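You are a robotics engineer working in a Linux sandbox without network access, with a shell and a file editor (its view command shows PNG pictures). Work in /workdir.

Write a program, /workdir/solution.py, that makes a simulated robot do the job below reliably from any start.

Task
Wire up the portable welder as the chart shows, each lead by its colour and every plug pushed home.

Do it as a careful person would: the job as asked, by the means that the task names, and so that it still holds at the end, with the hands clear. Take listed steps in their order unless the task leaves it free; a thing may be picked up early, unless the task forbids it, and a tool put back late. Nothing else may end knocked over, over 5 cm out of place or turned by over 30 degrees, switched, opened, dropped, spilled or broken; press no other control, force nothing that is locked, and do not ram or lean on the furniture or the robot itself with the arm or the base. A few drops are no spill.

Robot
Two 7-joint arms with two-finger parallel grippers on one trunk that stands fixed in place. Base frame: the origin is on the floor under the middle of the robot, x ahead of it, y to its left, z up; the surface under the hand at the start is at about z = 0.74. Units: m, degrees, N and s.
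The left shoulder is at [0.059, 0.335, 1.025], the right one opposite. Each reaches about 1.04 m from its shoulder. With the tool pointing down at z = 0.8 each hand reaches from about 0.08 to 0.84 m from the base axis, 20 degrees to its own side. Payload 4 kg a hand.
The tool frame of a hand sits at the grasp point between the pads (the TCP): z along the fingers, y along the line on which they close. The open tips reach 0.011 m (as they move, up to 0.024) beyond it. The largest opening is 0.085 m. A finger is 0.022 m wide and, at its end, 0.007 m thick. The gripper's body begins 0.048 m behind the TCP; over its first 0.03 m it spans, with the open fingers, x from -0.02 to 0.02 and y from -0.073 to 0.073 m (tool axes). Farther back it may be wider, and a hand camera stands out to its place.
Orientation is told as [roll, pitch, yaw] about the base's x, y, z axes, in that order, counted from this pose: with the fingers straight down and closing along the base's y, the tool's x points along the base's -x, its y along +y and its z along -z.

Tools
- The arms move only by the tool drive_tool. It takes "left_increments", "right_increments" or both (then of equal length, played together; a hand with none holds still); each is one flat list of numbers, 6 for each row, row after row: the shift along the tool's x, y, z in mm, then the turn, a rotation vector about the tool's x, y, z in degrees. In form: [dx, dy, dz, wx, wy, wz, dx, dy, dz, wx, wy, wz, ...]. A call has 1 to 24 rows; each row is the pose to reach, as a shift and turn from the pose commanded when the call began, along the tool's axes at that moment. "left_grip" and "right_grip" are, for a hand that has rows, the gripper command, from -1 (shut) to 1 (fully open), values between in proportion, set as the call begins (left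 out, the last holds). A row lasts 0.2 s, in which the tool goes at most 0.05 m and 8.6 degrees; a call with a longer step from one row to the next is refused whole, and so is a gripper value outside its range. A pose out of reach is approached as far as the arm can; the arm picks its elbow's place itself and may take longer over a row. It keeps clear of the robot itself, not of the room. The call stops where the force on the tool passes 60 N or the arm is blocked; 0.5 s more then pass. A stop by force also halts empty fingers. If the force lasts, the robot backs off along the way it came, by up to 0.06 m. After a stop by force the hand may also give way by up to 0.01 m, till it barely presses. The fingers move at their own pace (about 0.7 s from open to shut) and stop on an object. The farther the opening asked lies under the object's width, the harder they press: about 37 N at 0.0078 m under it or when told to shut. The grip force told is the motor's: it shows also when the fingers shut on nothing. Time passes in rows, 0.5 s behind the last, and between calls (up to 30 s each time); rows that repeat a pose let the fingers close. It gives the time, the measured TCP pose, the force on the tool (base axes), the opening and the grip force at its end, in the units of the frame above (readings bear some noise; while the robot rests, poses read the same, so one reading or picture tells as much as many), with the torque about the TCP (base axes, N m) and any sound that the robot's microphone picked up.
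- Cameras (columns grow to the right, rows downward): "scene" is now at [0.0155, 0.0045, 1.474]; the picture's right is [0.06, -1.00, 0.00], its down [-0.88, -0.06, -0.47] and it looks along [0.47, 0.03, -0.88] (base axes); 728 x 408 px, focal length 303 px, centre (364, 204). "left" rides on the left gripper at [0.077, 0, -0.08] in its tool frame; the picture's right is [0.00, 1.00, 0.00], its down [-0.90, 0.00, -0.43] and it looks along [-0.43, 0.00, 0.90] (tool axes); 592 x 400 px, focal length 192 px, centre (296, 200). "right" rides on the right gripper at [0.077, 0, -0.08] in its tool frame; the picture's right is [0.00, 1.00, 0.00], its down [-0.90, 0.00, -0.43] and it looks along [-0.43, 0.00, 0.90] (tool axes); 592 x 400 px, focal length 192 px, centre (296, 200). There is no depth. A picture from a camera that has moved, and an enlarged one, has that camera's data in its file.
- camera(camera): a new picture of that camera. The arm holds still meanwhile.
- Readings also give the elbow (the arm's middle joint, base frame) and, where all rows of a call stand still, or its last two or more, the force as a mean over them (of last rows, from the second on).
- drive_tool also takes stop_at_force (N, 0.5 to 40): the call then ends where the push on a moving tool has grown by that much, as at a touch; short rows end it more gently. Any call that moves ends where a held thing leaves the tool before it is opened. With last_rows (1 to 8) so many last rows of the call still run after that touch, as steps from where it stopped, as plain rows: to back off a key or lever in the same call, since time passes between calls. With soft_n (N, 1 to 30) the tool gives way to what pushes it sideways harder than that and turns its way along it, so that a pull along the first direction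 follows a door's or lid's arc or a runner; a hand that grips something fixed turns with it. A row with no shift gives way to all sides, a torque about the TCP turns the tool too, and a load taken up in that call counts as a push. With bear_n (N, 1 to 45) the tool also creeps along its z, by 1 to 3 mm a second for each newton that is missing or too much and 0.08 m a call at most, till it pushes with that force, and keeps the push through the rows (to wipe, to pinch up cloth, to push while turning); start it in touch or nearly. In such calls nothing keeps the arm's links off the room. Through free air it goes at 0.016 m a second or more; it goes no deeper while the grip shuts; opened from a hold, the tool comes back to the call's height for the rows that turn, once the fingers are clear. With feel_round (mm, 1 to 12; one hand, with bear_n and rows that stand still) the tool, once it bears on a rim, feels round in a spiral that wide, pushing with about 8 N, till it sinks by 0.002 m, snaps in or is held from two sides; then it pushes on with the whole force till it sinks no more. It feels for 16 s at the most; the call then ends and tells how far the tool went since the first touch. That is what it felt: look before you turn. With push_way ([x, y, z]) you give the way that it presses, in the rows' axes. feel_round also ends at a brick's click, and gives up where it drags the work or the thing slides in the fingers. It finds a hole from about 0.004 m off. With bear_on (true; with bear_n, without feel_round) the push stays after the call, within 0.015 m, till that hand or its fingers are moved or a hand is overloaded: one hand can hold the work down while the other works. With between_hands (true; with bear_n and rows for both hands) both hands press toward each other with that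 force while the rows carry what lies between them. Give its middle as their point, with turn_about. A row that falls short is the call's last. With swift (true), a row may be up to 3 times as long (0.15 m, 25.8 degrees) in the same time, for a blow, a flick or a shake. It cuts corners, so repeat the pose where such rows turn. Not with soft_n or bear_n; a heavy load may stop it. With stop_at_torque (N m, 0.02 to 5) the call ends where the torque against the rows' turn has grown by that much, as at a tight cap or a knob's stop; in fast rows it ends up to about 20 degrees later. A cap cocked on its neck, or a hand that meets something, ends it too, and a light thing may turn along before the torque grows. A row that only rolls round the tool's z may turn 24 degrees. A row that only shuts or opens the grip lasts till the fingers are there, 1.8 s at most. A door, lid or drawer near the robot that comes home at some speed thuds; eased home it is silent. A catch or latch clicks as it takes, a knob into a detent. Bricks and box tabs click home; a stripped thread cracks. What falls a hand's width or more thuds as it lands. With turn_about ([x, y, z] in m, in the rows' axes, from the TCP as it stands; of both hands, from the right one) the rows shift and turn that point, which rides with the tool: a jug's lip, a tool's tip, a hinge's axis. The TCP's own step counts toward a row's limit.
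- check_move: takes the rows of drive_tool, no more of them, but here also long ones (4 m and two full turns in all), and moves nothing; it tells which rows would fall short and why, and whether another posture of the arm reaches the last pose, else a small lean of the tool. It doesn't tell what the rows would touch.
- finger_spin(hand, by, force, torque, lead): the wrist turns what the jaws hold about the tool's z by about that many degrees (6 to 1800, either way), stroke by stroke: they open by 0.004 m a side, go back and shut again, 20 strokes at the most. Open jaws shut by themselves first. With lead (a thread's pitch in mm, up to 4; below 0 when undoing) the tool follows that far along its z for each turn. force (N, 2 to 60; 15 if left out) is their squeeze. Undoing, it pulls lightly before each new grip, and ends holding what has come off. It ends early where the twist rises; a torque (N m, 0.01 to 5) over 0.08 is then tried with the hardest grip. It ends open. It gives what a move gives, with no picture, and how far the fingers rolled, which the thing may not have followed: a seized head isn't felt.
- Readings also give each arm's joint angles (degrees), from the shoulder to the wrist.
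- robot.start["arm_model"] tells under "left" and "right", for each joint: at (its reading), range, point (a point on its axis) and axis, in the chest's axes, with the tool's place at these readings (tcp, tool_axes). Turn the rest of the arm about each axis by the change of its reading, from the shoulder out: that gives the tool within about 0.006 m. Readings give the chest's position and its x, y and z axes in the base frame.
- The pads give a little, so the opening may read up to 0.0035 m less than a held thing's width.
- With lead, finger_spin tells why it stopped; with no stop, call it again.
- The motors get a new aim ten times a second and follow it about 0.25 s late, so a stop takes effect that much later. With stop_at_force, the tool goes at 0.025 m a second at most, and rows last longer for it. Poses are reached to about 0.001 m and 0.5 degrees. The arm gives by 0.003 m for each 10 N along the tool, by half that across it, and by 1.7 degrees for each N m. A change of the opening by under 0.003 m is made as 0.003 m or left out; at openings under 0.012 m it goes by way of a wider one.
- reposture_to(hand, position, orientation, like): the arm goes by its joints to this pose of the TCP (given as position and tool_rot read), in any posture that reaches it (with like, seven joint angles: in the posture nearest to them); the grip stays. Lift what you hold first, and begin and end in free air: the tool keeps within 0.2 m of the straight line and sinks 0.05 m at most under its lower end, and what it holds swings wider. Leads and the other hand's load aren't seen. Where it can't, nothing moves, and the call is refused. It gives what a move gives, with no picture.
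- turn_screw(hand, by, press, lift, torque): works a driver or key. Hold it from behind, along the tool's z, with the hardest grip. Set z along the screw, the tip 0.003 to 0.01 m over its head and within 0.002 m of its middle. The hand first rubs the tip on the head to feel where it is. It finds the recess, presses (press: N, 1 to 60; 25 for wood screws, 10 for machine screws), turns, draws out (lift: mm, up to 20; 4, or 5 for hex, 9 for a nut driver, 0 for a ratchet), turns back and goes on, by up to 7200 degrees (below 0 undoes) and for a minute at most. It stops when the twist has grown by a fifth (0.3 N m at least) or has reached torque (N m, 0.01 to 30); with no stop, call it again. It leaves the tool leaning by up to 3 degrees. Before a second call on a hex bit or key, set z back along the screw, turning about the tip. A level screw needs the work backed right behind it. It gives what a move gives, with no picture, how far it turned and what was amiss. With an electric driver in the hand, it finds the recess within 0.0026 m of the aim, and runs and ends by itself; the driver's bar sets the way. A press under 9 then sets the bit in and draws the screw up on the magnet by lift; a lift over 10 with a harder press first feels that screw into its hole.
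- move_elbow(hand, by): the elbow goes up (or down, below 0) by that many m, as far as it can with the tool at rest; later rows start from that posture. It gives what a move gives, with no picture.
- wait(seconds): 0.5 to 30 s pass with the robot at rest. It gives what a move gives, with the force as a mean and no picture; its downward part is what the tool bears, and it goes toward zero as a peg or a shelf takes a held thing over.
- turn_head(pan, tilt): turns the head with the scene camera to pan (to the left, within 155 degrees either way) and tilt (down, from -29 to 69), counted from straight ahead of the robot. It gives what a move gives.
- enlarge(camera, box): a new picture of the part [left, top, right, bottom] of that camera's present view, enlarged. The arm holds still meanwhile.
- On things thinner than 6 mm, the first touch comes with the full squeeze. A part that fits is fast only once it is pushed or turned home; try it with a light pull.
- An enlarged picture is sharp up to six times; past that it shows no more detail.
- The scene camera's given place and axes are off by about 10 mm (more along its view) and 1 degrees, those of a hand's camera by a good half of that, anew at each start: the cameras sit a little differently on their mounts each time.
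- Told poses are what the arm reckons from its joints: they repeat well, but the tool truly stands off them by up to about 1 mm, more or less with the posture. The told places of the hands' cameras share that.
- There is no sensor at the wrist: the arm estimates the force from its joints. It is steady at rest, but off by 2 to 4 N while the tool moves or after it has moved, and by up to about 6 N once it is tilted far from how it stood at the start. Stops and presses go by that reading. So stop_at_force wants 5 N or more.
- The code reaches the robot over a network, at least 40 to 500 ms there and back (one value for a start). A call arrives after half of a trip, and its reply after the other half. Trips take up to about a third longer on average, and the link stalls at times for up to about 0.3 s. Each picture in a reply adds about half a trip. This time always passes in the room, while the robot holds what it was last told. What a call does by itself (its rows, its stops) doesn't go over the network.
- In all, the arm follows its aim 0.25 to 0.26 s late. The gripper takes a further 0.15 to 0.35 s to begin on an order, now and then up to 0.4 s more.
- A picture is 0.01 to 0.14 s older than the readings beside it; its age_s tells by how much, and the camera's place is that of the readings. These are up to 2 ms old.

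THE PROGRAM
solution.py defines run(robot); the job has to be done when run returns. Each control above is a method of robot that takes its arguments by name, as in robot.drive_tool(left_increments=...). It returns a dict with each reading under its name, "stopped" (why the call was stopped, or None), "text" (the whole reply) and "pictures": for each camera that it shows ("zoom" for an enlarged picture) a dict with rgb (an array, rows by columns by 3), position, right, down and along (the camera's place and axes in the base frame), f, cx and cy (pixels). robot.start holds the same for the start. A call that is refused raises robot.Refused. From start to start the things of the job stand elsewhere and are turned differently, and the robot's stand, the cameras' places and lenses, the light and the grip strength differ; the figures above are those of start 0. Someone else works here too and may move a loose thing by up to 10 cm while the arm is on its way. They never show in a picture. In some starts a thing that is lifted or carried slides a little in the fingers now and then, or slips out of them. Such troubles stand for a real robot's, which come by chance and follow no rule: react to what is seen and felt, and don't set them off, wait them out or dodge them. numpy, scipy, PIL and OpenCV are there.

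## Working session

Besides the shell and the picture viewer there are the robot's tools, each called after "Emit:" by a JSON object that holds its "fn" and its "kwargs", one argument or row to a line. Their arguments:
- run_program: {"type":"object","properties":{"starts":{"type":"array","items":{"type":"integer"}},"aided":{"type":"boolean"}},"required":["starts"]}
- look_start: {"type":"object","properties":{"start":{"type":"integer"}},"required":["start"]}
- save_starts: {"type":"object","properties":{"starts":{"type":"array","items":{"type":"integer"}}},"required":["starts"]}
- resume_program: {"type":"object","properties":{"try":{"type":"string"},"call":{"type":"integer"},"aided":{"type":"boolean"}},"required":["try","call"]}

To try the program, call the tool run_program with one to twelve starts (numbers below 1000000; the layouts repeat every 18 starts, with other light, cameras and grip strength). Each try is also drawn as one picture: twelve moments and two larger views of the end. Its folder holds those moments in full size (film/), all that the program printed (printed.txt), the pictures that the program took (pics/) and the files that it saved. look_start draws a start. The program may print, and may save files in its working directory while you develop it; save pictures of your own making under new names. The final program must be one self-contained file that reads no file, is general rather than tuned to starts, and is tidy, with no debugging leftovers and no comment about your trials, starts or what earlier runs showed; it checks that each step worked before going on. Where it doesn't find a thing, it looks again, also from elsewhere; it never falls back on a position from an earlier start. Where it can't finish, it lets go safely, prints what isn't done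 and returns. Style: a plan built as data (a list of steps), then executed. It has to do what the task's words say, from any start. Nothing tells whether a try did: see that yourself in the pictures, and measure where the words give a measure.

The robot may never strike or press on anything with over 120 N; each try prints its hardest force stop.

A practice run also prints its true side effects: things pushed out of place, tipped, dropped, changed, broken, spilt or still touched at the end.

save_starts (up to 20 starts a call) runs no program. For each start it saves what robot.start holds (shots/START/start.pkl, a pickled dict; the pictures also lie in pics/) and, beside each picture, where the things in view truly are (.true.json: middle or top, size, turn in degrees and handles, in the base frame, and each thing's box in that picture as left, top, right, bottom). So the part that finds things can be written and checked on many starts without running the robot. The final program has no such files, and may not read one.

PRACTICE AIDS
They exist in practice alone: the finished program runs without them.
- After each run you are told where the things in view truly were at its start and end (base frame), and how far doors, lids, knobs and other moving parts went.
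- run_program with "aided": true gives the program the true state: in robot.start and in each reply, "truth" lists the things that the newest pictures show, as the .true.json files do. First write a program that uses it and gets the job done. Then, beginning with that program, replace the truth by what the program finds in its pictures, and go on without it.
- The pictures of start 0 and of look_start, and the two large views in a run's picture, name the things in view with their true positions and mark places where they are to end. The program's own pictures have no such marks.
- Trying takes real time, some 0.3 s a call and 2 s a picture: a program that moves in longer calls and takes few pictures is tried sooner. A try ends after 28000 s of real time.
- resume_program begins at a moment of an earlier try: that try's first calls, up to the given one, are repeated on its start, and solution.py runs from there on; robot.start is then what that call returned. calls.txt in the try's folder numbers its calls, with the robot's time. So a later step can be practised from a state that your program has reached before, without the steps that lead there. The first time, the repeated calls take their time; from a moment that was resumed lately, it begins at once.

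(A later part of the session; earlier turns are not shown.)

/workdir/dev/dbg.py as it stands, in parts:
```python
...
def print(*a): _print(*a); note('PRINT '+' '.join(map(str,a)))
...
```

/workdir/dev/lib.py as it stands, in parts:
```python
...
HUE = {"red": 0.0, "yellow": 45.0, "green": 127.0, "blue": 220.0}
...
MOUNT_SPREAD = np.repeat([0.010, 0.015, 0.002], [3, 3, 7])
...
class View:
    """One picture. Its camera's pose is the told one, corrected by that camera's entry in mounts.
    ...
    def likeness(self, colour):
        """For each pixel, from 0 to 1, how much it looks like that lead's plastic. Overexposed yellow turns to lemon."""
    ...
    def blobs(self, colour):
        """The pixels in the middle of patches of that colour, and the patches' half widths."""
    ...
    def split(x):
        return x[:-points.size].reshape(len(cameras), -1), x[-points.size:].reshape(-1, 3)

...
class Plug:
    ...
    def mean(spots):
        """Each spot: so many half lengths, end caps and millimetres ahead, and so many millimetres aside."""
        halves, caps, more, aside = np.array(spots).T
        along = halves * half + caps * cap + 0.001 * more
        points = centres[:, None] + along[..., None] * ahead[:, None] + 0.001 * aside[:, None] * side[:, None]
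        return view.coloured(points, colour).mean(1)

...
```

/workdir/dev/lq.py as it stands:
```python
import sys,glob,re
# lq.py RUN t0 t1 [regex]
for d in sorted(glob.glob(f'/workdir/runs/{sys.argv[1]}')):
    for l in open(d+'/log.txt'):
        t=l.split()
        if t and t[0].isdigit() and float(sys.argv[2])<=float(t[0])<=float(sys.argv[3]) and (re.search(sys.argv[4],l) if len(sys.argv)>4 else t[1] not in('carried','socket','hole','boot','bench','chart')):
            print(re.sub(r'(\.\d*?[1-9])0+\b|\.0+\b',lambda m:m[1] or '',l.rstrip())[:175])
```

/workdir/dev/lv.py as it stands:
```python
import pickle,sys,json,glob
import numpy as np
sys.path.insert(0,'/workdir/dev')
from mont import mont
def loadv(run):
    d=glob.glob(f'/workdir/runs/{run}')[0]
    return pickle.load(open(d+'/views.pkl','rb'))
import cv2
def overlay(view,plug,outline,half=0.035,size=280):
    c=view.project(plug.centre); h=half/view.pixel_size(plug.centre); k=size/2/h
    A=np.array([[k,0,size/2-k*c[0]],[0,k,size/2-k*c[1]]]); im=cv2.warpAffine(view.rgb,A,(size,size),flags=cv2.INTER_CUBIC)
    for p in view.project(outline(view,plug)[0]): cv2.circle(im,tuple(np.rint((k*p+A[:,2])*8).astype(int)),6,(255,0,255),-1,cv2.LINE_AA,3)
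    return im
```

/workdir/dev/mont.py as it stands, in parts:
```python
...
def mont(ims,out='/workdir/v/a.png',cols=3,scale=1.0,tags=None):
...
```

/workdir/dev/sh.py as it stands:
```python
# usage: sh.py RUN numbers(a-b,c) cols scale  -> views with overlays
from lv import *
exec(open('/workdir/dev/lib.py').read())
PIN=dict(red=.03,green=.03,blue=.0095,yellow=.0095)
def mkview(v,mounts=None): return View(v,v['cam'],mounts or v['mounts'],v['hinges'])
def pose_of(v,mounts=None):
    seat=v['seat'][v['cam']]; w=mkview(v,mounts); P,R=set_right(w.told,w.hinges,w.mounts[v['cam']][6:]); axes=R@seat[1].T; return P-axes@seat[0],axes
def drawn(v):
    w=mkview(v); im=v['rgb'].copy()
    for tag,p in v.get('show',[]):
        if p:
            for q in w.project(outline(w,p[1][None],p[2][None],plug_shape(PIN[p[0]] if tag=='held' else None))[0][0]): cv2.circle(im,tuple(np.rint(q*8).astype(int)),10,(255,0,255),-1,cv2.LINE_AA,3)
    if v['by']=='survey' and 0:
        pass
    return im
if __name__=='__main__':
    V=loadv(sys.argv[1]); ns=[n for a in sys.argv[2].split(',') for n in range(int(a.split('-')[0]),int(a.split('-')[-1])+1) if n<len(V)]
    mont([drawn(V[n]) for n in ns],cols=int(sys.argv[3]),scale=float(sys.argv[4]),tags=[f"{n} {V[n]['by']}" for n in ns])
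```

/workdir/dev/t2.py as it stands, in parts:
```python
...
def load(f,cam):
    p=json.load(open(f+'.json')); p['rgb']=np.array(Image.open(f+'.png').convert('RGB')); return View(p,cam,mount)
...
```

Emit:
{"fn": "run_program", "kwargs": {
  "starts": [38,132,135,122,149,115,107,127,140,105]
}}

```text
start 38: the program ran to its end; ended at 1111 s after 534 calls; force stops 0; side effects: none; picture: runs/058_start38/film.png
truly, at the start (base frame, m): yellow lead middle [0.251, 0.217, 0.743]; yellow plug middle [0.258, 0.093, 0.747], turned -157.0 degrees; yellow plug middle [0.297, 0.101, 0.747], turned -155.0 degrees; blue lead middle [0.37, -0.162, 0.743]; blue plug middle [0.348, -0.041, 0.747], turned -172.0 degrees; blue plug middle [0.388, -0.038, 0.747], turned -164.0 degrees; red lead middle [0.355, 0.211, 0.743]; red plug middle [0.335, 0.078, 0.747], turned -170.0 degrees; red plug middle [0.375, 0.078, 0.747], turned -13.0 degrees; green lead middle [0.277, -0.223, 0.743]; green plug middle [0.257, -0.09, 0.747], turned -14.0 degrees; green plug middle [0.297, -0.09, 0.747], turned -9.0 degrees; stylus stand middle [0.457, -0.148, 0.797], turned -94.0 degrees; earth block middle [0.498, -0.242, 0.76], turned -88.0 degrees; battery pack middle [0.456, 0.289, 0.765], turned -85.0 degrees; lens stand middle [0.508, 0.186, 0.795], turned -87.0 degrees
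truly, at the end (base frame, m): yellow lead middle [0.494, 0.169, 0.852]; yellow plug middle [0.426, 0.286, 0.804], turned -34.0 degrees; yellow plug middle [0.452, 0.041, 0.826], turned -24.0 degrees; blue lead middle [0.437, 0.083, 0.831]; blue plug middle [0.477, 0.184, 0.782], turned -93.0 degrees; blue plug middle [0.452, 0.083, 0.826], turned 161.0 degrees; red lead middle [0.42, -0.036, 0.825]; red plug middle [0.427, -0.146, 0.784], turned -53.0 degrees; red plug middle [0.452, -0.043, 0.816], turned 31.0 degrees; green lead middle [0.501, -0.115, 0.819]; green plug middle [0.468, -0.242, 0.784], turned -166.0 degrees; green plug middle [0.452, -0.001, 0.816], turned -141.0 degrees; purple cloth middle [0.409, 0.519, 0.753], its own corners [[0.283, 0.609, 0.746], [0.282, 0.423, 0.748], [0.553, 0.45, 0.746], [0.546, 0.606, 0.746]], 64% lying open; pink mailer left inner wall middle [0.36, -0.498, 0.741], turned to 0.0 degrees (shut 90.0, open 0.0); wooden tray middle [0.41, 0.515, 0.749], turned -90.0 degrees; pink mailer left wall top middle [0.36, -0.53, 0.741], turned to 0.0 degrees (shut 90.0, open 0.0)
truly, parts that move: pink mailer left inner wall turns from 90 (shut) to 0 (open) degrees: 0 at the start, 0 to 0 on the way, 0 at the end; pink mailer left wall top turns from 90 (shut) to 0 (open) degrees: 0 at the start, 0 to 0 on the way, 0 at the end; pink mailer left outer wall turns from 90 (shut) to 0 (open) degrees: -0 at the start, -0 to -0 on the way, -0 at the end; pink mailer left front ear turns from 90 (shut) to 0 (open) degrees: -0 at the start, -0 to -0 on the way, -0 at the end
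connect: the blue lead is not connected after 8 attempts
Done: all plugs are home.

start 132: the program ran to its end; ended at 908 s after 377 calls; force stops 0; side effects: none; picture: runs/058_start132/film.png
truly, at the start (base frame, m): yellow lead middle [0.239, 0.259, 0.743]; yellow plug middle [0.272, 0.139, 0.747], turned 18.0 degrees; yellow plug middle [0.308, 0.155, 0.747], turned 15.0 degrees; blue lead middle [0.366, -0.145, 0.743]; blue plug middle [0.345, -0.023, 0.747], turned -173.0 degrees; blue plug middle [0.385, -0.022, 0.747], turned -136.0 degrees; red lead middle [0.382, 0.19, 0.743]; red plug middle [0.325, 0.068, 0.747], turned 173.0 degrees; red plug middle [0.363, 0.056, 0.747], turned -29.0 degrees; green lead middle [0.278, -0.21, 0.743]; green plug middle [0.268, -0.076, 0.747], turned -18.0 degrees; green plug middle [0.308, -0.079, 0.747], turned -14.0 degrees; battery pack middle [0.498, 0.281, 0.765], turned -92.0 degrees; lens stand middle [0.491, 0.174, 0.795], turned -82.0 degrees; earth block middle [0.479, -0.251, 0.76], turned -117.0 degrees; stylus stand middle [0.476, -0.132, 0.797], turned -88.0 degrees
truly, at the end (base frame, m): yellow lead middle [0.508, 0.159, 0.86]; yellow plug middle [0.456, 0.037, 0.826], turned -30.0 degrees; yellow plug middle [0.468, 0.282, 0.804], turned 90.0 degrees; blue lead middle [0.528, 0.11, 0.869]; blue plug middle [0.453, 0.079, 0.826], turned 160.0 degrees; blue plug middle [0.461, 0.17, 0.782], turned -140.0 degrees; red lead middle [0.428, -0.027, 0.844]; red plug middle [0.446, -0.133, 0.784], turned -32.0 degrees; red plug middle [0.463, -0.047, 0.816], turned 39.0 degrees; green lead middle [0.492, -0.143, 0.832]; green plug middle [0.452, -0.237, 0.784], turned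 -174.0 degrees; green plug middle [0.46, -0.005, 0.816], turned -152.0 degrees; purple cloth middle [0.409, 0.519, 0.753], its own corners [[0.283, 0.609, 0.746], [0.282, 0.423, 0.748], [0.553, 0.45, 0.746], [0.546, 0.606, 0.746]], 64% lying open; pink mailer left inner wall middle [0.36, -0.498, 0.741], turned to 0.0 degrees (shut 90.0, open 0.0); wooden tray middle [0.41, 0.515, 0.749], turned -90.0 degrees; pink mailer left wall top middle [0.36, -0.53, 0.741], turned to 0.0 degrees (shut 90.0, open 0.0)
truly, parts that move: pink mailer left inner wall turns from 90 (shut) to 0 (open) degrees: 0 at the start, 0 to 0 on the way, 0 at the end; pink mailer left wall top turns from 90 (shut) to 0 (open) degrees: 0 at the start, 0 to 0 on the way, 0 at the end; pink mailer left outer wall turns from 90 (shut) to 0 (open) degrees: -0 at the start, -0 to -0 on the way, -0 at the end; pink mailer left front ear turns from 90 (shut) to 0 (open) degrees: -0 at the start, -0 to -0 on the way, -0 at the end
Done: all plugs are home.

start 135: the program ran to its end; ended at 796 s after 360 calls; force stops 0; side effects: none; picture: runs/058_start135/film.png
truly, at the start (base frame, m): yellow lead middle [0.238, 0.296, 0.743]; yellow plug middle [0.272, 0.177, 0.747], turned 21.0 degrees; yellow plug middle [0.308, 0.194, 0.747], turned 20.0 degrees; blue lead middle [0.348, -0.19, 0.744]; blue plug middle [0.345, -0.062, 0.747], turned 175.0 degrees; blue plug middle [0.388, -0.075, 0.747], turned 172.0 degrees; red lead middle [0.367, 0.252, 0.743]; red plug middle [0.344, 0.119, 0.747], turned -171.0 degrees; red plug middle [0.384, 0.119, 0.747], turned -14.0 degrees; green lead middle [0.386, -0.105, 0.743]; green plug middle [0.358, 0.023, 0.747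], turned -172.0 degrees; green plug middle [0.397, 0.033, 0.747], turned -171.0 degrees; battery pack middle [0.545, 0.286, 0.765], turned -90.0 degrees; lens stand middle [0.494, 0.184, 0.795], turned -85.0 degrees; stylus stand middle [0.472, -0.131, 0.797], turned -81.0 degrees; portable welder middle [0.499, 0.027, 0.776], turned -87.0 degrees
truly, at the end (base frame, m): yellow lead middle [0.529, 0.153, 0.827]; yellow plug middle [0.515, 0.285, 0.804], turned -46.0 degrees; yellow plug middle [0.476, 0.047, 0.826], turned -21.0 degrees; blue lead middle [0.492, 0.163, 0.907]; blue plug middle [0.462, 0.181, 0.783], turned -138.0 degrees; blue plug middle [0.474, 0.089, 0.826], turned 166.0 degrees; red lead middle [0.452, -0.023, 0.822]; red plug middle [0.442, -0.135, 0.784], turned -31.0 degrees; red plug middle [0.48, -0.037, 0.816], turned 29.0 degrees; green lead middle [0.517, -0.126, 0.876]; green plug middle [0.451, -0.241, 0.784], turned -116.0 degrees; green plug middle [0.478, 0.005, 0.816], turned -164.0 degrees; purple cloth middle [0.409, 0.519, 0.753], its own corners [[0.283, 0.609, 0.746], [0.282, 0.423, 0.748], [0.554, 0.449, 0.746], [0.547, 0.606, 0.746]], 64% lying open; pink mailer left inner wall middle [0.36, -0.498, 0.741], turned to 0.0 degrees (shut 90.0, open 0.0); wooden tray middle [0.41, 0.515, 0.749], turned -90.0 degrees; pink mailer left wall top middle [0.36, -0.53, 0.741], turned to 0.0 degrees (shut 90.0, open 0.0)
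truly, parts that move: pink mailer left inner wall turns from 90 (shut) to 0 (open) degrees: 0 at the start, 0 to 0 on the way, 0 at the end; pink mailer left wall top turns from 90 (shut) to 0 (open) degrees: 0 at the start, 0 to 0 on the way, 0 at the end; pink mailer left outer wall turns from 90 (shut) to 0 (open) degrees: -0 at the start, -0 to -0 on the way, -0 at the end; pink mailer left front ear turns from 90 (shut) to 0 (open) degrees: -0 at the start, -0 to -0 on the way, -0 at the end
Done: all plugs are home.

start 122: the program ran to its end; ended at 761 s after 372 calls; force stops 0; side effects: none; picture: runs/058_start122/film.png
truly, at the start (base frame, m): yellow lead middle [0.273, 0.173, 0.742]; yellow plug middle [0.298, 0.051, 0.747], turned 21.0 degrees; yellow plug middle [0.335, 0.065, 0.747], turned 21.0 degrees; blue lead middle [0.424, -0.267, 0.743]; blue plug middle [0.405, -0.146, 0.747], turned -174.0 degrees; blue plug middle [0.445, -0.143, 0.747], turned -166.0 degrees; red lead middle [0.356, 0.091, 0.743]; red plug middle [0.352, -0.041, 0.747], turned -141.0 degrees; red plug middle [0.385, -0.019, 0.747], turned 28.0 degrees; green lead middle [0.341, -0.266, 0.743]; green plug middle [0.293, -0.14, 0.747], turned -4.0 degrees; green plug middle [0.332, -0.131, 0.747], turned 2.0 degrees; earth block middle [0.511, -0.341, 0.76], turned -90.0 degrees; stylus stand middle [0.539, -0.239, 0.797], turned -87.0 degrees; lens stand middle [0.535, 0.083, 0.795], turned -77.0 degrees; battery pack middle [0.534, 0.199, 0.765], turned -82.0 degrees
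truly, at the end (base frame, m): yellow lead middle [0.499, 0.094, 0.816]; yellow plug middle [0.505, 0.195, 0.804], turned 12.0 degrees; yellow plug middle [0.512, -0.054, 0.826], turned 128.0 degrees; blue lead middle [0.582, 0.026, 0.85]; blue plug middle [0.512, -0.012, 0.826], turned -155.0 degrees; blue plug middle [0.505, 0.075, 0.782], turned -140.0 degrees; red lead middle [0.58, -0.19, 0.862]; red plug middle [0.509, -0.241, 0.784], turned -32.0 degrees; red plug middle [0.513, -0.139, 0.816], turned 13.0 degrees; green lead middle [0.554, -0.221, 0.841]; green plug middle [0.481, -0.341, 0.784], turned 170.0 degrees; green plug middle [0.513, -0.097, 0.816], turned -167.0 degrees; purple cloth middle [0.459, 0.419, 0.753], its own corners [[0.333, 0.509, 0.746], [0.332, 0.323, 0.748], [0.603, 0.35, 0.746], [0.596, 0.506, 0.746]], 64% lying open; pink mailer left inner wall middle [0.41, -0.598, 0.741], turned to 0.0 degrees (shut 90.0, open 0.0); wooden tray middle [0.46, 0.415, 0.749], turned -90.0 degrees; pink mailer left wall top middle [0.41, -0.63, 0.741], turned to 0.0 degrees (shut 90.0, open 0.0)
truly, parts that move: pink mailer left inner wall turns from 90 (shut) to 0 (open) degrees: 0 at the start, 0 to 0 on the way, 0 at the end; pink mailer left wall top turns from 90 (shut) to 0 (open) degrees: 0 at the start, 0 to 0 on the way, 0 at the end; pink mailer left outer wall turns from 90 (shut) to 0 (open) degrees: -0 at the start, -0 to -0 on the way, -0 at the end; pink mailer left front ear turns from 90 (shut) to 0 (open) degrees: -0 at the start, -0 to -0 on the way, -0 at the end
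Done: all plugs are home.

start 149: the program ran to its end; ended at 655 s after 345 calls; force stops 0; side effects: none; picture: runs/058_start149/film.png
truly, at the start (base frame, m): yellow lead middle [0.3, 0.186, 0.743]; yellow plug middle [0.254, 0.077, 0.747], turned 160.0 degrees; yellow plug middle [0.29, 0.06, 0.747], turned 163.0 degrees; blue lead middle [0.347, -0.174, 0.743]; blue plug middle [0.346, -0.049, 0.747], turned 179.0 degrees; blue plug middle [0.386, -0.056, 0.747], turned -175.0 degrees; red lead middle [0.356, 0.258, 0.743]; red plug middle [0.335, 0.125, 0.747], turned -170.0 degrees; red plug middle [0.375, 0.125, 0.747], turned -13.0 degrees; green lead middle [0.285, -0.2, 0.743]; green plug middle [0.259, -0.068, 0.747], turned -6.0 degrees; green plug middle [0.299, -0.066, 0.747], turned -18.0 degrees; lens stand middle [0.503, 0.17, 0.795], turned -89.0 degrees; battery pack middle [0.504, 0.281, 0.765], turned -86.0 degrees; stylus stand middle [0.489, -0.14, 0.797], turned -91.0 degrees; portable welder middle [0.511, 0.018, 0.776], turned -91.0 degrees
truly, at the end (base frame, m): yellow lead middle [0.517, 0.17, 0.831]; yellow plug middle [0.474, 0.279, 0.804], turned -13.0 degrees; yellow plug middle [0.49, 0.039, 0.826], turned -23.0 degrees; blue lead middle [0.465, 0.059, 0.826]; blue plug middle [0.472, 0.169, 0.782], turned -148.0 degrees; blue plug middle [0.49, 0.081, 0.826], turned 169.0 degrees; red lead middle [0.466, -0.028, 0.826]; red plug middle [0.459, -0.14, 0.784], turned -32.0 degrees; red plug middle [0.488, -0.045, 0.816], turned 27.0 degrees; green lead middle [0.508, -0.143, 0.833]; green plug middle [0.464, -0.241, 0.784], turned -167.0 degrees; green plug middle [0.489, -0.003, 0.816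], turned -146.0 degrees; purple cloth middle [0.409, 0.519, 0.753], its own corners [[0.283, 0.609, 0.746], [0.282, 0.423, 0.748], [0.553, 0.45, 0.746], [0.546, 0.606, 0.746]], 64% lying open; pink mailer left inner wall middle [0.36, -0.498, 0.741], turned to 0.0 degrees (shut 90.0, open 0.0); pink mailer left wall top middle [0.36, -0.53, 0.741], turned to 0.0 degrees (shut 90.0, open 0.0); wooden tray middle [0.41, 0.515, 0.749], turned -90.0 degrees
truly, parts that move: pink mailer left inner wall turns from 90 (shut) to 0 (open) degrees: 0 at the start, 0 to 0 on the way, 0 at the end; pink mailer left wall top turns from 90 (shut) to 0 (open) degrees: 0 at the start, 0 to 0 on the way, 0 at the end; pink mailer left outer wall turns from 90 (shut) to 0 (open) degrees: -0 at the start, -0 to -0 on the way, -0 at the end; pink mailer left front ear turns from 90 (shut) to 0 (open) degrees: -0 at the start, -0 to -0 on the way, -0 at the end; pink mailer left back ear turns from 90 (shut) to 0 (open) degrees: 0 at the start, 0 to 0 on the way, 0 at the end
Done: all plugs are home.

start 115: the program ran to its end; ended at 799 s after 362 calls; force stops 0; side effects: none; picture: runs/058_start115/film.png
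truly, at the start (base frame, m): yellow lead middle [0.337, 0.304, 0.743]; yellow plug middle [0.282, 0.192, 0.747], turned -25.0 degrees; yellow plug middle [0.32, 0.181, 0.747], turned 169.0 degrees; blue lead middle [0.347, -0.136, 0.743]; blue plug middle [0.344, -0.011, 0.747], turned -176.0 degrees; blue plug middle [0.383, -0.019, 0.747], turned -159.0 degrees; red lead middle [0.338, 0.203, 0.745]; red plug middle [0.342, 0.072, 0.747], turned -160.0 degrees; red plug middle [0.382, 0.078, 0.747], turned 6.0 degrees; green lead middle [0.318, -0.21, 0.744]; green plug middle [0.248, -0.096, 0.747], turned -153.0 degrees; green plug middle [0.274, -0.084, 0.747], turned -164.0 degrees; earth block middle [0.53, -0.243, 0.76], turned -97.0 degrees; stylus stand middle [0.471, -0.132, 0.797], turned -98.0 degrees; round tin middle [0.505, -0.395, 0.748], turned -90.0 degrees; portable welder middle [0.477, 0.021, 0.776], turned -92.0 degrees
truly, at the end (base frame, m): yellow lead middle [0.477, 0.175, 0.852]; yellow plug middle [0.494, 0.283, 0.804], turned -39.0 degrees; yellow plug middle [0.455, 0.043, 0.826], turned -28.0 degrees; blue lead middle [0.515, 0.134, 0.85]; blue plug middle [0.457, 0.085, 0.826], turned 171.0 degrees; blue plug middle [0.426, 0.173, 0.782], turned -92.0 degrees; red lead middle [0.438, -0.019, 0.849]; red plug middle [0.442, -0.128, 0.784], turned -42.0 degrees; red plug middle [0.453, -0.041, 0.816], turned 41.0 degrees; green lead middle [0.488, -0.137, 0.823]; green plug middle [0.454, 0.001, 0.816], turned -150.0 degrees; green plug middle [0.5, -0.24, 0.784], turned 33.0 degrees; purple cloth middle [0.409, 0.519, 0.753], its own corners [[0.283, 0.609, 0.746], [0.282, 0.423, 0.748], [0.553, 0.45, 0.746], [0.546, 0.606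, 0.746]], 64% lying open; pink mailer left inner wall middle [0.36, -0.498, 0.741], turned to 0.0 degrees (shut 90.0, open 0.0); pink mailer left wall top middle [0.36, -0.53, 0.741], turned to 0.0 degrees (shut 90.0, open 0.0); wooden tray middle [0.41, 0.515, 0.749], turned -90.0 degrees
truly, parts that move: pink mailer left inner wall turns from 90 (shut) to 0 (open) degrees: 0 at the start, 0 to 0 on the way, 0 at the end; pink mailer left wall top turns from 90 (shut) to 0 (open) degrees: 0 at the start, 0 to 0 on the way, 0 at the end; pink mailer left outer wall turns from 90 (shut) to 0 (open) degrees: -0 at the start, -0 to -0 on the way, -0 at the end; pink mailer left back ear turns from 90 (shut) to 0 (open) degrees: 0 at the start, 0 to 0 on the way, 0 at the end; pink mailer left front ear turns from 90 (shut) to 0 (open) degrees: -0 at the start, -0 to -0 on the way, -0 at the end
Done: all plugs are home.

start 107: the program ran to its end; ended at 704 s after 361 calls; force stops 0; side effects: none; picture: runs/058_start107/film.png
truly, at the start (base frame, m): yellow lead middle [0.294, 0.28, 0.743]; yellow plug middle [0.256, 0.169, 0.747], turned 162.0 degrees; yellow plug middle [0.293, 0.153, 0.747], turned 167.0 degrees; blue lead middle [0.363, -0.104, 0.743]; blue plug middle [0.343, 0.019, 0.747], turned -173.0 degrees; blue plug middle [0.383, 0.019, 0.747], turned -135.0 degrees; red lead middle [0.342, 0.369, 0.743]; red plug middle [0.335, 0.235, 0.747], turned -165.0 degrees; red plug middle [0.374, 0.239, 0.747], turned -7.0 degrees; green lead middle [0.295, -0.14, 0.743]; green plug middle [0.267, -0.009, 0.747], turned -10.0 degrees; green plug middle [0.307, -0.006, 0.747], turned -6.0 degrees; stylus stand middle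 [0.479, -0.042, 0.797], turned -86.0 degrees; battery pack middle [0.46, 0.381, 0.765], turned -75.0 degrees; lens stand middle [0.471, 0.274, 0.795], turned -89.0 degrees; earth block middle [0.515, -0.152, 0.76], turned -102.0 degrees
truly, at the end (base frame, m): yellow lead middle [0.48, 0.282, 0.835]; yellow plug middle [0.431, 0.375, 0.805], turned 6.0 degrees; yellow plug middle [0.463, 0.137, 0.826], turned 8.0 degrees; blue lead middle [0.446, 0.158, 0.835]; blue plug middle [0.44, 0.273, 0.782], turned -130.0 degrees; blue plug middle [0.459, 0.178, 0.826], turned -173.0 degrees; red lead middle [0.443, 0.07, 0.83]; red plug middle [0.449, -0.044, 0.784], turned -3.0 degrees; red plug middle [0.471, 0.053, 0.816], turned 43.0 degrees; green lead middle [0.484, -0.045, 0.828]; green plug middle [0.467, 0.095, 0.816], turned -104.0 degrees; green plug middle [0.485, -0.145, 0.784], turned 162.0 degrees; pink mailer left outer wall middle [0.36, -0.462, 0.741], turned to -0.0 degrees (shut 90.0, open 0.0); pink mailer left wall top middle [0.36, -0.43, 0.741], turned to 0.0 degrees (shut 90.0, open 0.0); pink mailer middle [0.36, -0.58, 0.741], turned -90.0 degrees; pink mailer left front ear middle [0.278, -0.471, 0.741], turned to -0.0 degrees (shut 90.0, open 0.0)
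truly, parts that move: pink mailer left inner wall turns from 90 (shut) to 0 (open) degrees: 0 at the start, 0 to 0 on the way, 0 at the end; pink mailer left outer wall turns from 90 (shut) to 0 (open) degrees: -0 at the start, -0 to -0 on the way, -0 at the end; pink mailer left wall top turns from 90 (shut) to 0 (open) degrees: 0 at the start, 0 to 0 on the way, 0 at the end; pink mailer left front ear turns from 90 (shut) to 0 (open) degrees: -0 at the start, -0 to -0 on the way, -0 at the end; pink mailer left back ear turns from 90 (shut) to 0 (open) degrees: 0 at the start, 0 to 0 on the way, 0 at the end
Done: all plugs are home.

start 127: the program ran to its end; ended at 707 s after 366 calls; force stops 0; side effects: none; picture: runs/058_start127/film.png
truly, at the start (base frame, m): yellow lead middle [0.339, 0.277, 0.743]; yellow plug middle [0.344, 0.153, 0.747], turned -158.0 degrees; yellow plug middle [0.383, 0.161, 0.747], turned -156.0 degrees; blue lead middle [0.46, -0.207, 0.743]; blue plug middle [0.435, -0.085, 0.747], turned -65.0 degrees; blue plug middle [0.475, -0.084, 0.747], turned -139.0 degrees; red lead middle [0.442, 0.293, 0.743]; red plug middle [0.468, 0.161, 0.747], turned -150.0 degrees; red plug middle [0.506, 0.174, 0.747], turned 7.0 degrees; green lead middle [0.41, -0.106, 0.743]; green plug middle [0.428, 0.008, 0.747], turned 1.0 degrees; green plug middle [0.467, 0.013, 0.747], turned -7.0 degrees; lens stand middle [0.602, 0.18, 0.795], turned -83.0 degrees; battery pack middle [0.61, 0.283, 0.765], turned -80.0 degrees; portable welder middle [0.577, 0.019, 0.776], turned -85.0 degrees; stylus stand middle [0.597, -0.143, 0.797], turned -93.0 degrees
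truly, at the end (base frame, m): yellow lead middle [0.616, 0.142, 0.866]; yellow plug middle [0.581, 0.277, 0.804], turned -54.0 degrees; yellow plug middle [0.553, 0.038, 0.826], turned -18.0 degrees; blue lead middle [0.597, 0.143, 0.903]; blue plug middle [0.549, 0.08, 0.826], turned -19.0 degrees; blue plug middle [0.571, 0.176, 0.782], turned 39.0 degrees; red lead middle [0.573, -0.112, 0.921]; red plug middle [0.567, -0.141, 0.784], turned -34.0 degrees; red plug middle [0.561, -0.046, 0.816], turned 20.0 degrees; green lead middle [0.598, -0.148, 0.831]; green plug middle [0.556, -0.254, 0.784], turned 152.0 degrees; green plug middle [0.557, -0.004, 0.816], turned -151.0 degrees; pink mailer left front ear middle [0.379, -0.571, 0.741], turned to -0.0 degrees (shut 90.0, open 0.0); pink mailer left inner wall middle [0.46, -0.498, 0.741], turned to 0.0 degrees (shut 90.0, open 0.0); pink mailer left wall top middle [0.46, -0.53, 0.741], turned to 0.0 degrees (shut 90.0, open 0.0); pink mailer left outer wall middle [0.46, -0.562, 0.741], turned to -0.0 degrees (shut 90.0, open 0.0)
truly, parts that move: pink mailer left inner wall turns from 90 (shut) to 0 (open) degrees: 0 at the start, 0 to 0 on the way, 0 at the end; pink mailer left front ear turns from 90 (shut) to 0 (open) degrees: -0 at the start, -0 to -0 on the way, -0 at the end; pink mailer left wall top turns from 90 (shut) to 0 (open) degrees: 0 at the start, 0 to 0 on the way, 0 at the end; pink mailer left outer wall turns from 90 (shut) to 0 (open) degrees: -0 at the start, -0 to -0 on the way, -0 at the end
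Done: all plugs are home.

start 140: the program ran to its end; ended at 84 s after 51 calls; force stops 0; side effects: none; picture: runs/058_start140/film.png
truly, at the start (base frame, m): yellow lead middle [0.273, 0.173, 0.742]; yellow plug middle [0.298, 0.051, 0.747], turned 21.0 degrees; yellow plug middle [0.335, 0.065, 0.747], turned 21.0 degrees; blue lead middle [0.424, -0.267, 0.743]; blue plug middle [0.405, -0.146, 0.747], turned -174.0 degrees; blue plug middle [0.445, -0.143, 0.747], turned -166.0 degrees; red lead middle [0.356, 0.091, 0.743]; red plug middle [0.352, -0.041, 0.747], turned -141.0 degrees; red plug middle [0.385, -0.019, 0.747], turned 28.0 degrees; green lead middle [0.341, -0.266, 0.743]; green plug middle [0.293, -0.14, 0.747], turned -4.0 degrees; green plug middle [0.332, -0.131, 0.747], turned 2.0 degrees; stylus stand middle [0.539, -0.239, 0.797], turned -87.0 degrees; lens stand middle [0.535, 0.083, 0.795], turned -77.0 degrees; earth block middle [0.511, -0.341, 0.76], turned -90.0 degrees; battery pack middle [0.534, 0.199, 0.765], turned -82.0 degrees
truly, at the end (base frame, m): yellow lead middle [0.273, 0.173, 0.742]; yellow plug middle [0.298, 0.051, 0.747], turned 21.0 degrees; yellow plug middle [0.335, 0.065, 0.747], turned 21.0 degrees; blue lead middle [0.424, -0.267, 0.743]; blue plug middle [0.405, -0.146, 0.747], turned -174.0 degrees; blue plug middle [0.445, -0.143, 0.747], turned -166.0 degrees; red lead middle [0.356, 0.091, 0.743]; red plug middle [0.352, -0.041, 0.747], turned -141.0 degrees; red plug middle [0.385, -0.019, 0.747], turned 28.0 degrees; green lead middle [0.341, -0.266, 0.743]; green plug middle [0.293, -0.14, 0.747], turned -4.0 degrees; green plug middle [0.332, -0.131, 0.747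], turned 2.0 degrees; purple cloth middle [0.459, 0.419, 0.753], its own corners [[0.333, 0.509, 0.746], [0.332, 0.323, 0.748], [0.603, 0.35, 0.746], [0.596, 0.506, 0.746]], 64% lying open; pink mailer left inner wall middle [0.41, -0.598, 0.741], turned to 0.0 degrees (shut 90.0, open 0.0); wooden tray middle [0.46, 0.415, 0.749], turned -90.0 degrees; pink mailer left wall top middle [0.41, -0.63, 0.741], turned to 0.0 degrees (shut 90.0, open 0.0)
truly, parts that move: pink mailer left inner wall turns from 90 (shut) to 0 (open) degrees: 0 at the start, 0 to 0 on the way, 0 at the end; pink mailer left wall top turns from 90 (shut) to 0 (open) degrees: 0 at the start, 0 to 0 on the way, 0 at the end
read_chart: the chart can't be read
read_chart: the chart can't be read
read_chart: the chart can't be read
Not done: no lead is connected

start 105: the program ran to its end; ended at 799 s after 364 calls; force stops 0; side effects: none; picture: runs/058_start105/film.png
truly, at the start (base frame, m): yellow lead middle [0.283, 0.152, 0.743]; yellow plug middle [0.258, 0.031, 0.747], turned -172.0 degrees; yellow plug middle [0.298, 0.029, 0.747], turned -170.0 degrees; blue lead middle [0.38, -0.288, 0.743]; blue plug middle [0.347, -0.169, 0.747], turned -167.0 degrees; blue plug middle [0.386, -0.164, 0.747], turned -130.0 degrees; red lead middle [0.38, 0.132, 0.743]; red plug middle [0.34, 0.01, 0.747], turned 164.0 degrees; red plug middle [0.377, -0.004, 0.747], turned -25.0 degrees; green lead middle [0.258, -0.28, 0.743]; green plug middle [0.24, -0.147, 0.747], turned -15.0 degrees; green plug middle [0.28, -0.147, 0.747], turned -10.0 degrees; stylus stand middle [0.475, -0.185, 0.797], turned -92.0 degrees; battery pack middle [0.53, 0.23, 0.765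], turned -100.0 degrees; earth block middle [0.501, -0.291, 0.76], turned -97.0 degrees; lens stand middle [0.457, 0.121, 0.795], turned -88.0 degrees
truly, at the end (base frame, m): yellow lead middle [0.505, 0.096, 0.824]; yellow plug middle [0.5, 0.235, 0.804], turned -36.0 degrees; yellow plug middle [0.457, -0.011, 0.826], turned -36.0 degrees; blue lead middle [0.433, 0.008, 0.823]; blue plug middle [0.426, 0.12, 0.782], turned -157.0 degrees; blue plug middle [0.456, 0.031, 0.826], turned 147.0 degrees; red lead middle [0.402, -0.094, 0.856]; red plug middle [0.445, -0.184, 0.784], turned 12.0 degrees; red plug middle [0.46, -0.095, 0.816], turned 20.0 degrees; green lead middle [0.497, -0.187, 0.833]; green plug middle [0.472, -0.287, 0.784], turned -172.0 degrees; green plug middle [0.459, -0.053, 0.816], turned -153.0 degrees; purple cloth middle [0.409, 0.469, 0.753], its own corners [[0.283, 0.559, 0.746], [0.282, 0.373, 0.748], [0.553, 0.4, 0.746], [0.546, 0.556, 0.746]], 64% lying open; wooden tray middle [0.41, 0.465, 0.749], turned -90.0 degrees; pink mailer left inner wall middle [0.36, -0.548, 0.741], turned to 0.0 degrees (shut 90.0, open 0.0); pink mailer left wall top middle [0.36, -0.58, 0.741], turned to 0.0 degrees (shut 90.0, open 0.0)
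truly, parts that move: pink mailer left inner wall turns from 90 (shut) to 0 (open) degrees: 0 at the start, 0 to 0 on the way, 0 at the end; pink mailer left wall top turns from 90 (shut) to 0 (open) degrees: 0 at the start, 0 to 0 on the way, 0 at the end; pink mailer left outer wall turns from 90 (shut) to 0 (open) degrees: -0 at the start, -0 to -0 on the way, -0 at the end
Done: all plugs are home.
```

```bash
cd /workdir/dev; cat > t50.py <<'E'
from sh import *
V=loadv('058_start140'); vs=[v for v in V if v['by']=='read_chart']
w=mkview(vs[0])
for c in HUE:
    p,wd=w.blobs(c); print(c,[(int(a),int(b),round(float(x),1)) for (a,b),x in zip(p[:4],wd)])
mont([vs[0]['rgb'],V[1]['rgb']],cols=2,scale=0.9,tags=['',''])
E
python3 t50.py; python3 lq.py 058_start38 0 1300 'route|PRINT|fetch|no snap|adopted|moved [a-z]|out |plugs blue' | cut -c1-170 | tail -42
```

```text
red [(574, 197, 5.8), (533, 285, 5.3), (549, 233, 2.4), (550, 232, 2.4)]
yellow [(348, 295, 6.0), (463, 203, 6.0), (350, 266, 2.8), (458, 259, 2.7)]
green [(519, 200, 4.3), (618, 280, 4.0), (515, 256, 1.5)]
blue [(407, 206, 4.7), (436, 290, 4.3), (407, 239, 1.5)]
96 route arm=right socket=('welder', 1) style=[78 0 0.03 0] s=0 at=[0.297 0.102 0.747] gcost=0.417 cost=2.6 tried=1
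170 route arm=right socket=('battery', 0) style=[78 0 0.03 0] s=0 at=[0.275 0.089 0.748] gcost=0 cost=2.7 tried=1
248 route arm=left socket=('welder', 2) style=[78 0 0.03 0] s=0 at=[0.297 -0.099 0.747] gcost=0.431 cost=2.8 tried=1
316 route arm=left socket=('earth', 0) style=[70 0 0.03 0] s=0 at=[0.267 -0.107 0.747] gcost=0.32 cost=2.6 tried=1
375 plugs blue p0=[0.348 -0.04 0.747 -0.078 0.997 -0.016 0.062] p1=[0.388 -0.037 0.747 -0.084 0.996 -0.008 0.022]
389 route arm=right socket=None style=[60 0 0.033 52] s=0.066 at=[0.393 -0.099 0.742] gcost=6 cost=7.2 tried=1
412 fetched width=2.4 F=[-0.2 -1.4 0.8]
426 plugs blue p0=[0.299 -0.018 0.747 -0.306 0.952 -0.028 0.111] p1=[0.283 -0.03 0.747 -0.615 0.788 -0.018 0.127]
438 route arm=right socket=None style=[70 0 0.03 0] s=0.054 at=[0.314 -0.07 0.746] gcost=2.4 cost=3 tried=1
459 fetched width=3.1 F=[-1.4 -0.9 0.4]
473 plugs blue p0=[0.303 0.02 0.748 -0.64 0.764 -0.081 0.113] p1=[0.323 0.031 0.747 -0.181 0.983 -0.013 0.098]
484 route arm=right socket=None style=[70 0 0.03 0] s=0.042 at=[0.33 -0.012 0.748] gcost=2.1 cost=2.5 tried=1
503 fetched width=3.1 F=[-0.7 -1.1 1.5]
516 plugs blue p0=[0.266 0.011 0.748 -0.739 0.664 -0.114 0.147] p1=[0.288 0.022 0.747 -0.138 0.99 -0.018 0.128]
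535 route arm=left socket=None style=[90 0 0.03 0] s=0.042 at=[0.296 -0.019 0.748] gcost=2.3 cost=2.9 tried=1
553 fetched width=3.1 F=[0.1 -0.6 0.8]
572 plugs blue p0=[0.303 0.063 0.746 -0.179 0.984 -0.012 0.122] p1=[0.281 0.054 0.748 -0.697 0.711 -0.092 0.143]
584 route arm=right socket=None style=[70 0 0.03 0] s=0.042 at=[0.31 0.024 0.749] gcost=2.2 cost=3 tried=1
601 fetched width=3.1 F=[-0.8 -0.9 1.4]
614 plugs blue p0=[0.286 0.033 0.747 0.339 0.941 0.013 0.133] p1=[0.262 0.035 0.748 -0.321 0.939 -0.121 0.156]
625 route arm=left socket=None style=[70 0 0.03 0] s=0.042 at=[0.275 -0.007 0.746] gcost=2.8 cost=3.5 tried=1
645 fetched width=3.1 F=[-0.3 -0.8 0.4]
657 plugs blue p0=[0.288 0.049 0.748 -0.609 0.788 -0.09 0.137] p1=[0.312 0.048 0.747 -0.239 0.97 -0.039 0.112]
669 route arm=left socket=None style=[70 0 0.03 0] s=0.042 at=[0.322 0.007 0.748] gcost=2.1 cost=2.9 tried=1
687 fetched width=3.1 F=[-0.1 -0.9 1.3]
699 plugs blue p0=[0.264 0.003 0.748 -0.651 0.751 -0.11 0.148] p1=[0.288 0.003 0.746 -0.207 0.978 0.001 0.124]
711 route arm=left socket=None style=[70 0 0.03 0] s=0.042 at=[0.298 -0.037 0.747] gcost=2.1 cost=2.7 tried=1
730 fetched width=3.1 F=[0.1 -1.2 0.7]
742 PRINT connect: the blue lead is not connected after 8 attempts
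753 route arm=left socket=('welder', 3) style=[78 -8 0.022 0] s=0 at=[0.375 0.089 0.747] gcost=2.9 cost=5.1 tried=1
820 route arm=left socket=None style=[70 0 0.03 0] s=0.042 at=[0.332 0.091 0.748] gcost=2.1 cost=3.8 tried=1
843 fetched width=3.1 F=[0.9 -0.9 2.2]
866 route arm=left socket=('stylus', 0) style=[70 0 0.03 0] s=0 at=[0.276 -0.062 0.746] gcost=0.345 cost=1.9 tried=1
922 plugs blue p0=[0.297 0.043 0.746 -0.151 0.988 -0.028 0.127] p1=[0.275 0.039 0.748 -0.779 0.621 -0.083 0.146]
932 route arm=left socket=None style=[60 0 0.038 40] s=0 at=[0.275 0.039 0.748] gcost=2.6 cost=3.7 tried=1
949 fetched width=13.9 F=[-0.2 -1.4 3.7]
962 plugs blue p0=[0.25 0.128 0.747 -0.552 0.832 -0.047 0.175] p1=[0.269 0.147 0.746 -0.973 0.232 -0.017 0.159]
972 route arm=right socket=('welder', 0) style=[70 0 0.022 0] s=0 at=[0.269 0.147 0.746] gcost=1.8 cost=3.6 tried=1
1034 plugs blue p0=[0.242 0.127 0.747 -0.684 0.729 0.015 0.183]
1042 route arm=right socket=('lens', 0) style=[70 0 0.03 0] s=0 at=[0.242 0.127 0.747] gcost=0.32 cost=2.5 tried=1
1110 moved lens by=[2.3 1.1 0] yaw=-1
1110 PRINT Done: all plugs are home.
```

View /workdir/v/a.png

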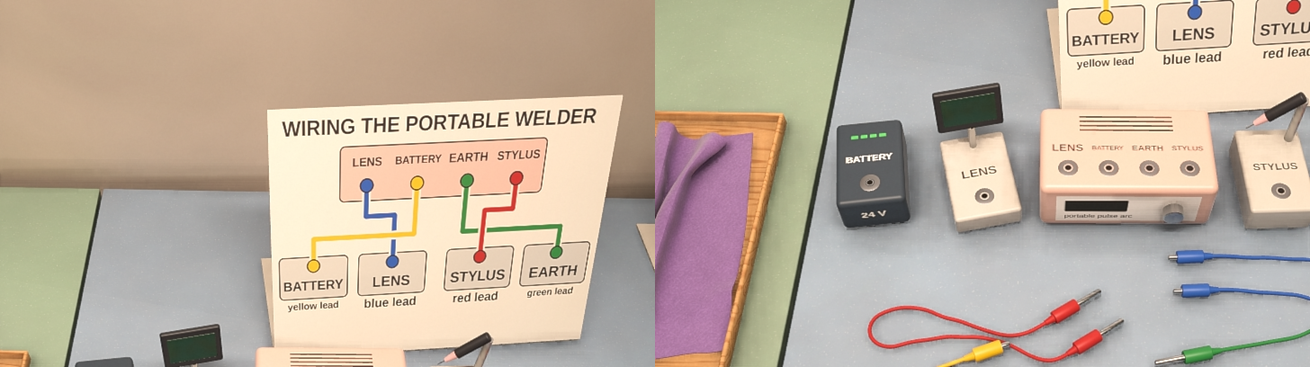

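```bash
cd /workdir/dev; cat > t54.py <<'E'
from sh import *
import glob,json
R=[]
for d in glob.glob('../shots/*'):
    n=int(d.split('/')[-1]); st=pickle.load(open(d+'/start.pkl','rb'))
    for cam in ('scene','left','right'):
        w=View(st['pictures'][cam],cam,{cam:0*MOUNT_SPREAD}); tr=json.load(open(f'{d}/pics/000_{cam}.true.json'))['things']
        for t in tr:
            if t['name'] in('portable welder','lens stand','stylus stand','earth block','battery pack') and t.get('box'):
                l,tp,r,b=map(int,t['box'])
                for c in HUE:
                    p=w.likeness(c)[max(tp,0):b+1,max(l,0):r+1]
                    if p.size>200: R.append((round(float((p>0.3).mean()),2),n,cam,t['name'],c))
print(*sorted(R)[::-1][:10],sep='\n')
V=loadv('058_start38'); S=[i for i,v in enumerate(V) if v['by']=='survey' and v['cam']=='scene']
print([(k,round(V[i]['t'])) for k,i in enumerate(S)])
mont([V[S[k]]['rgb'][120:,120:620] for k in (4,5,6,7,9,11)],cols=3,scale=0.85,tags=[str(round(V[S[k]]['t'])) for k in (4,5,6,7,9,11)])
E
python3 t54.py
```

```text
(0.12, 127, 'scene', 'battery pack', 'blue')
(0.09, 131, 'scene', 'battery pack', 'blue')
(0.08, 122, 'right', 'battery pack', 'yellow')
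(0.05, 147, 'scene', 'battery pack', 'blue')
(0.05, 146, 'right', 'lens stand', 'green')
(0.05, 132, 'right', 'battery pack', 'green')
(0.05, 101, 'right', 'lens stand', 'green')
(0.05, 13, 'right', 'lens stand', 'green')
(0.05, 10, 'right', 'lens stand', 'green')
(0.05, 8, 'right', 'lens stand', 'green')
[(0, 76), (1, 159), (2, 236), (3, 308), (4, 375), (5, 426), (6, 473), (7, 516), (8, 572), (9, 614), (10, 657), (11, 699), (12, 742), (13, 810), (14, 855), (15, 922), (16, 962), (17, 1034), (18, 1110)]
```

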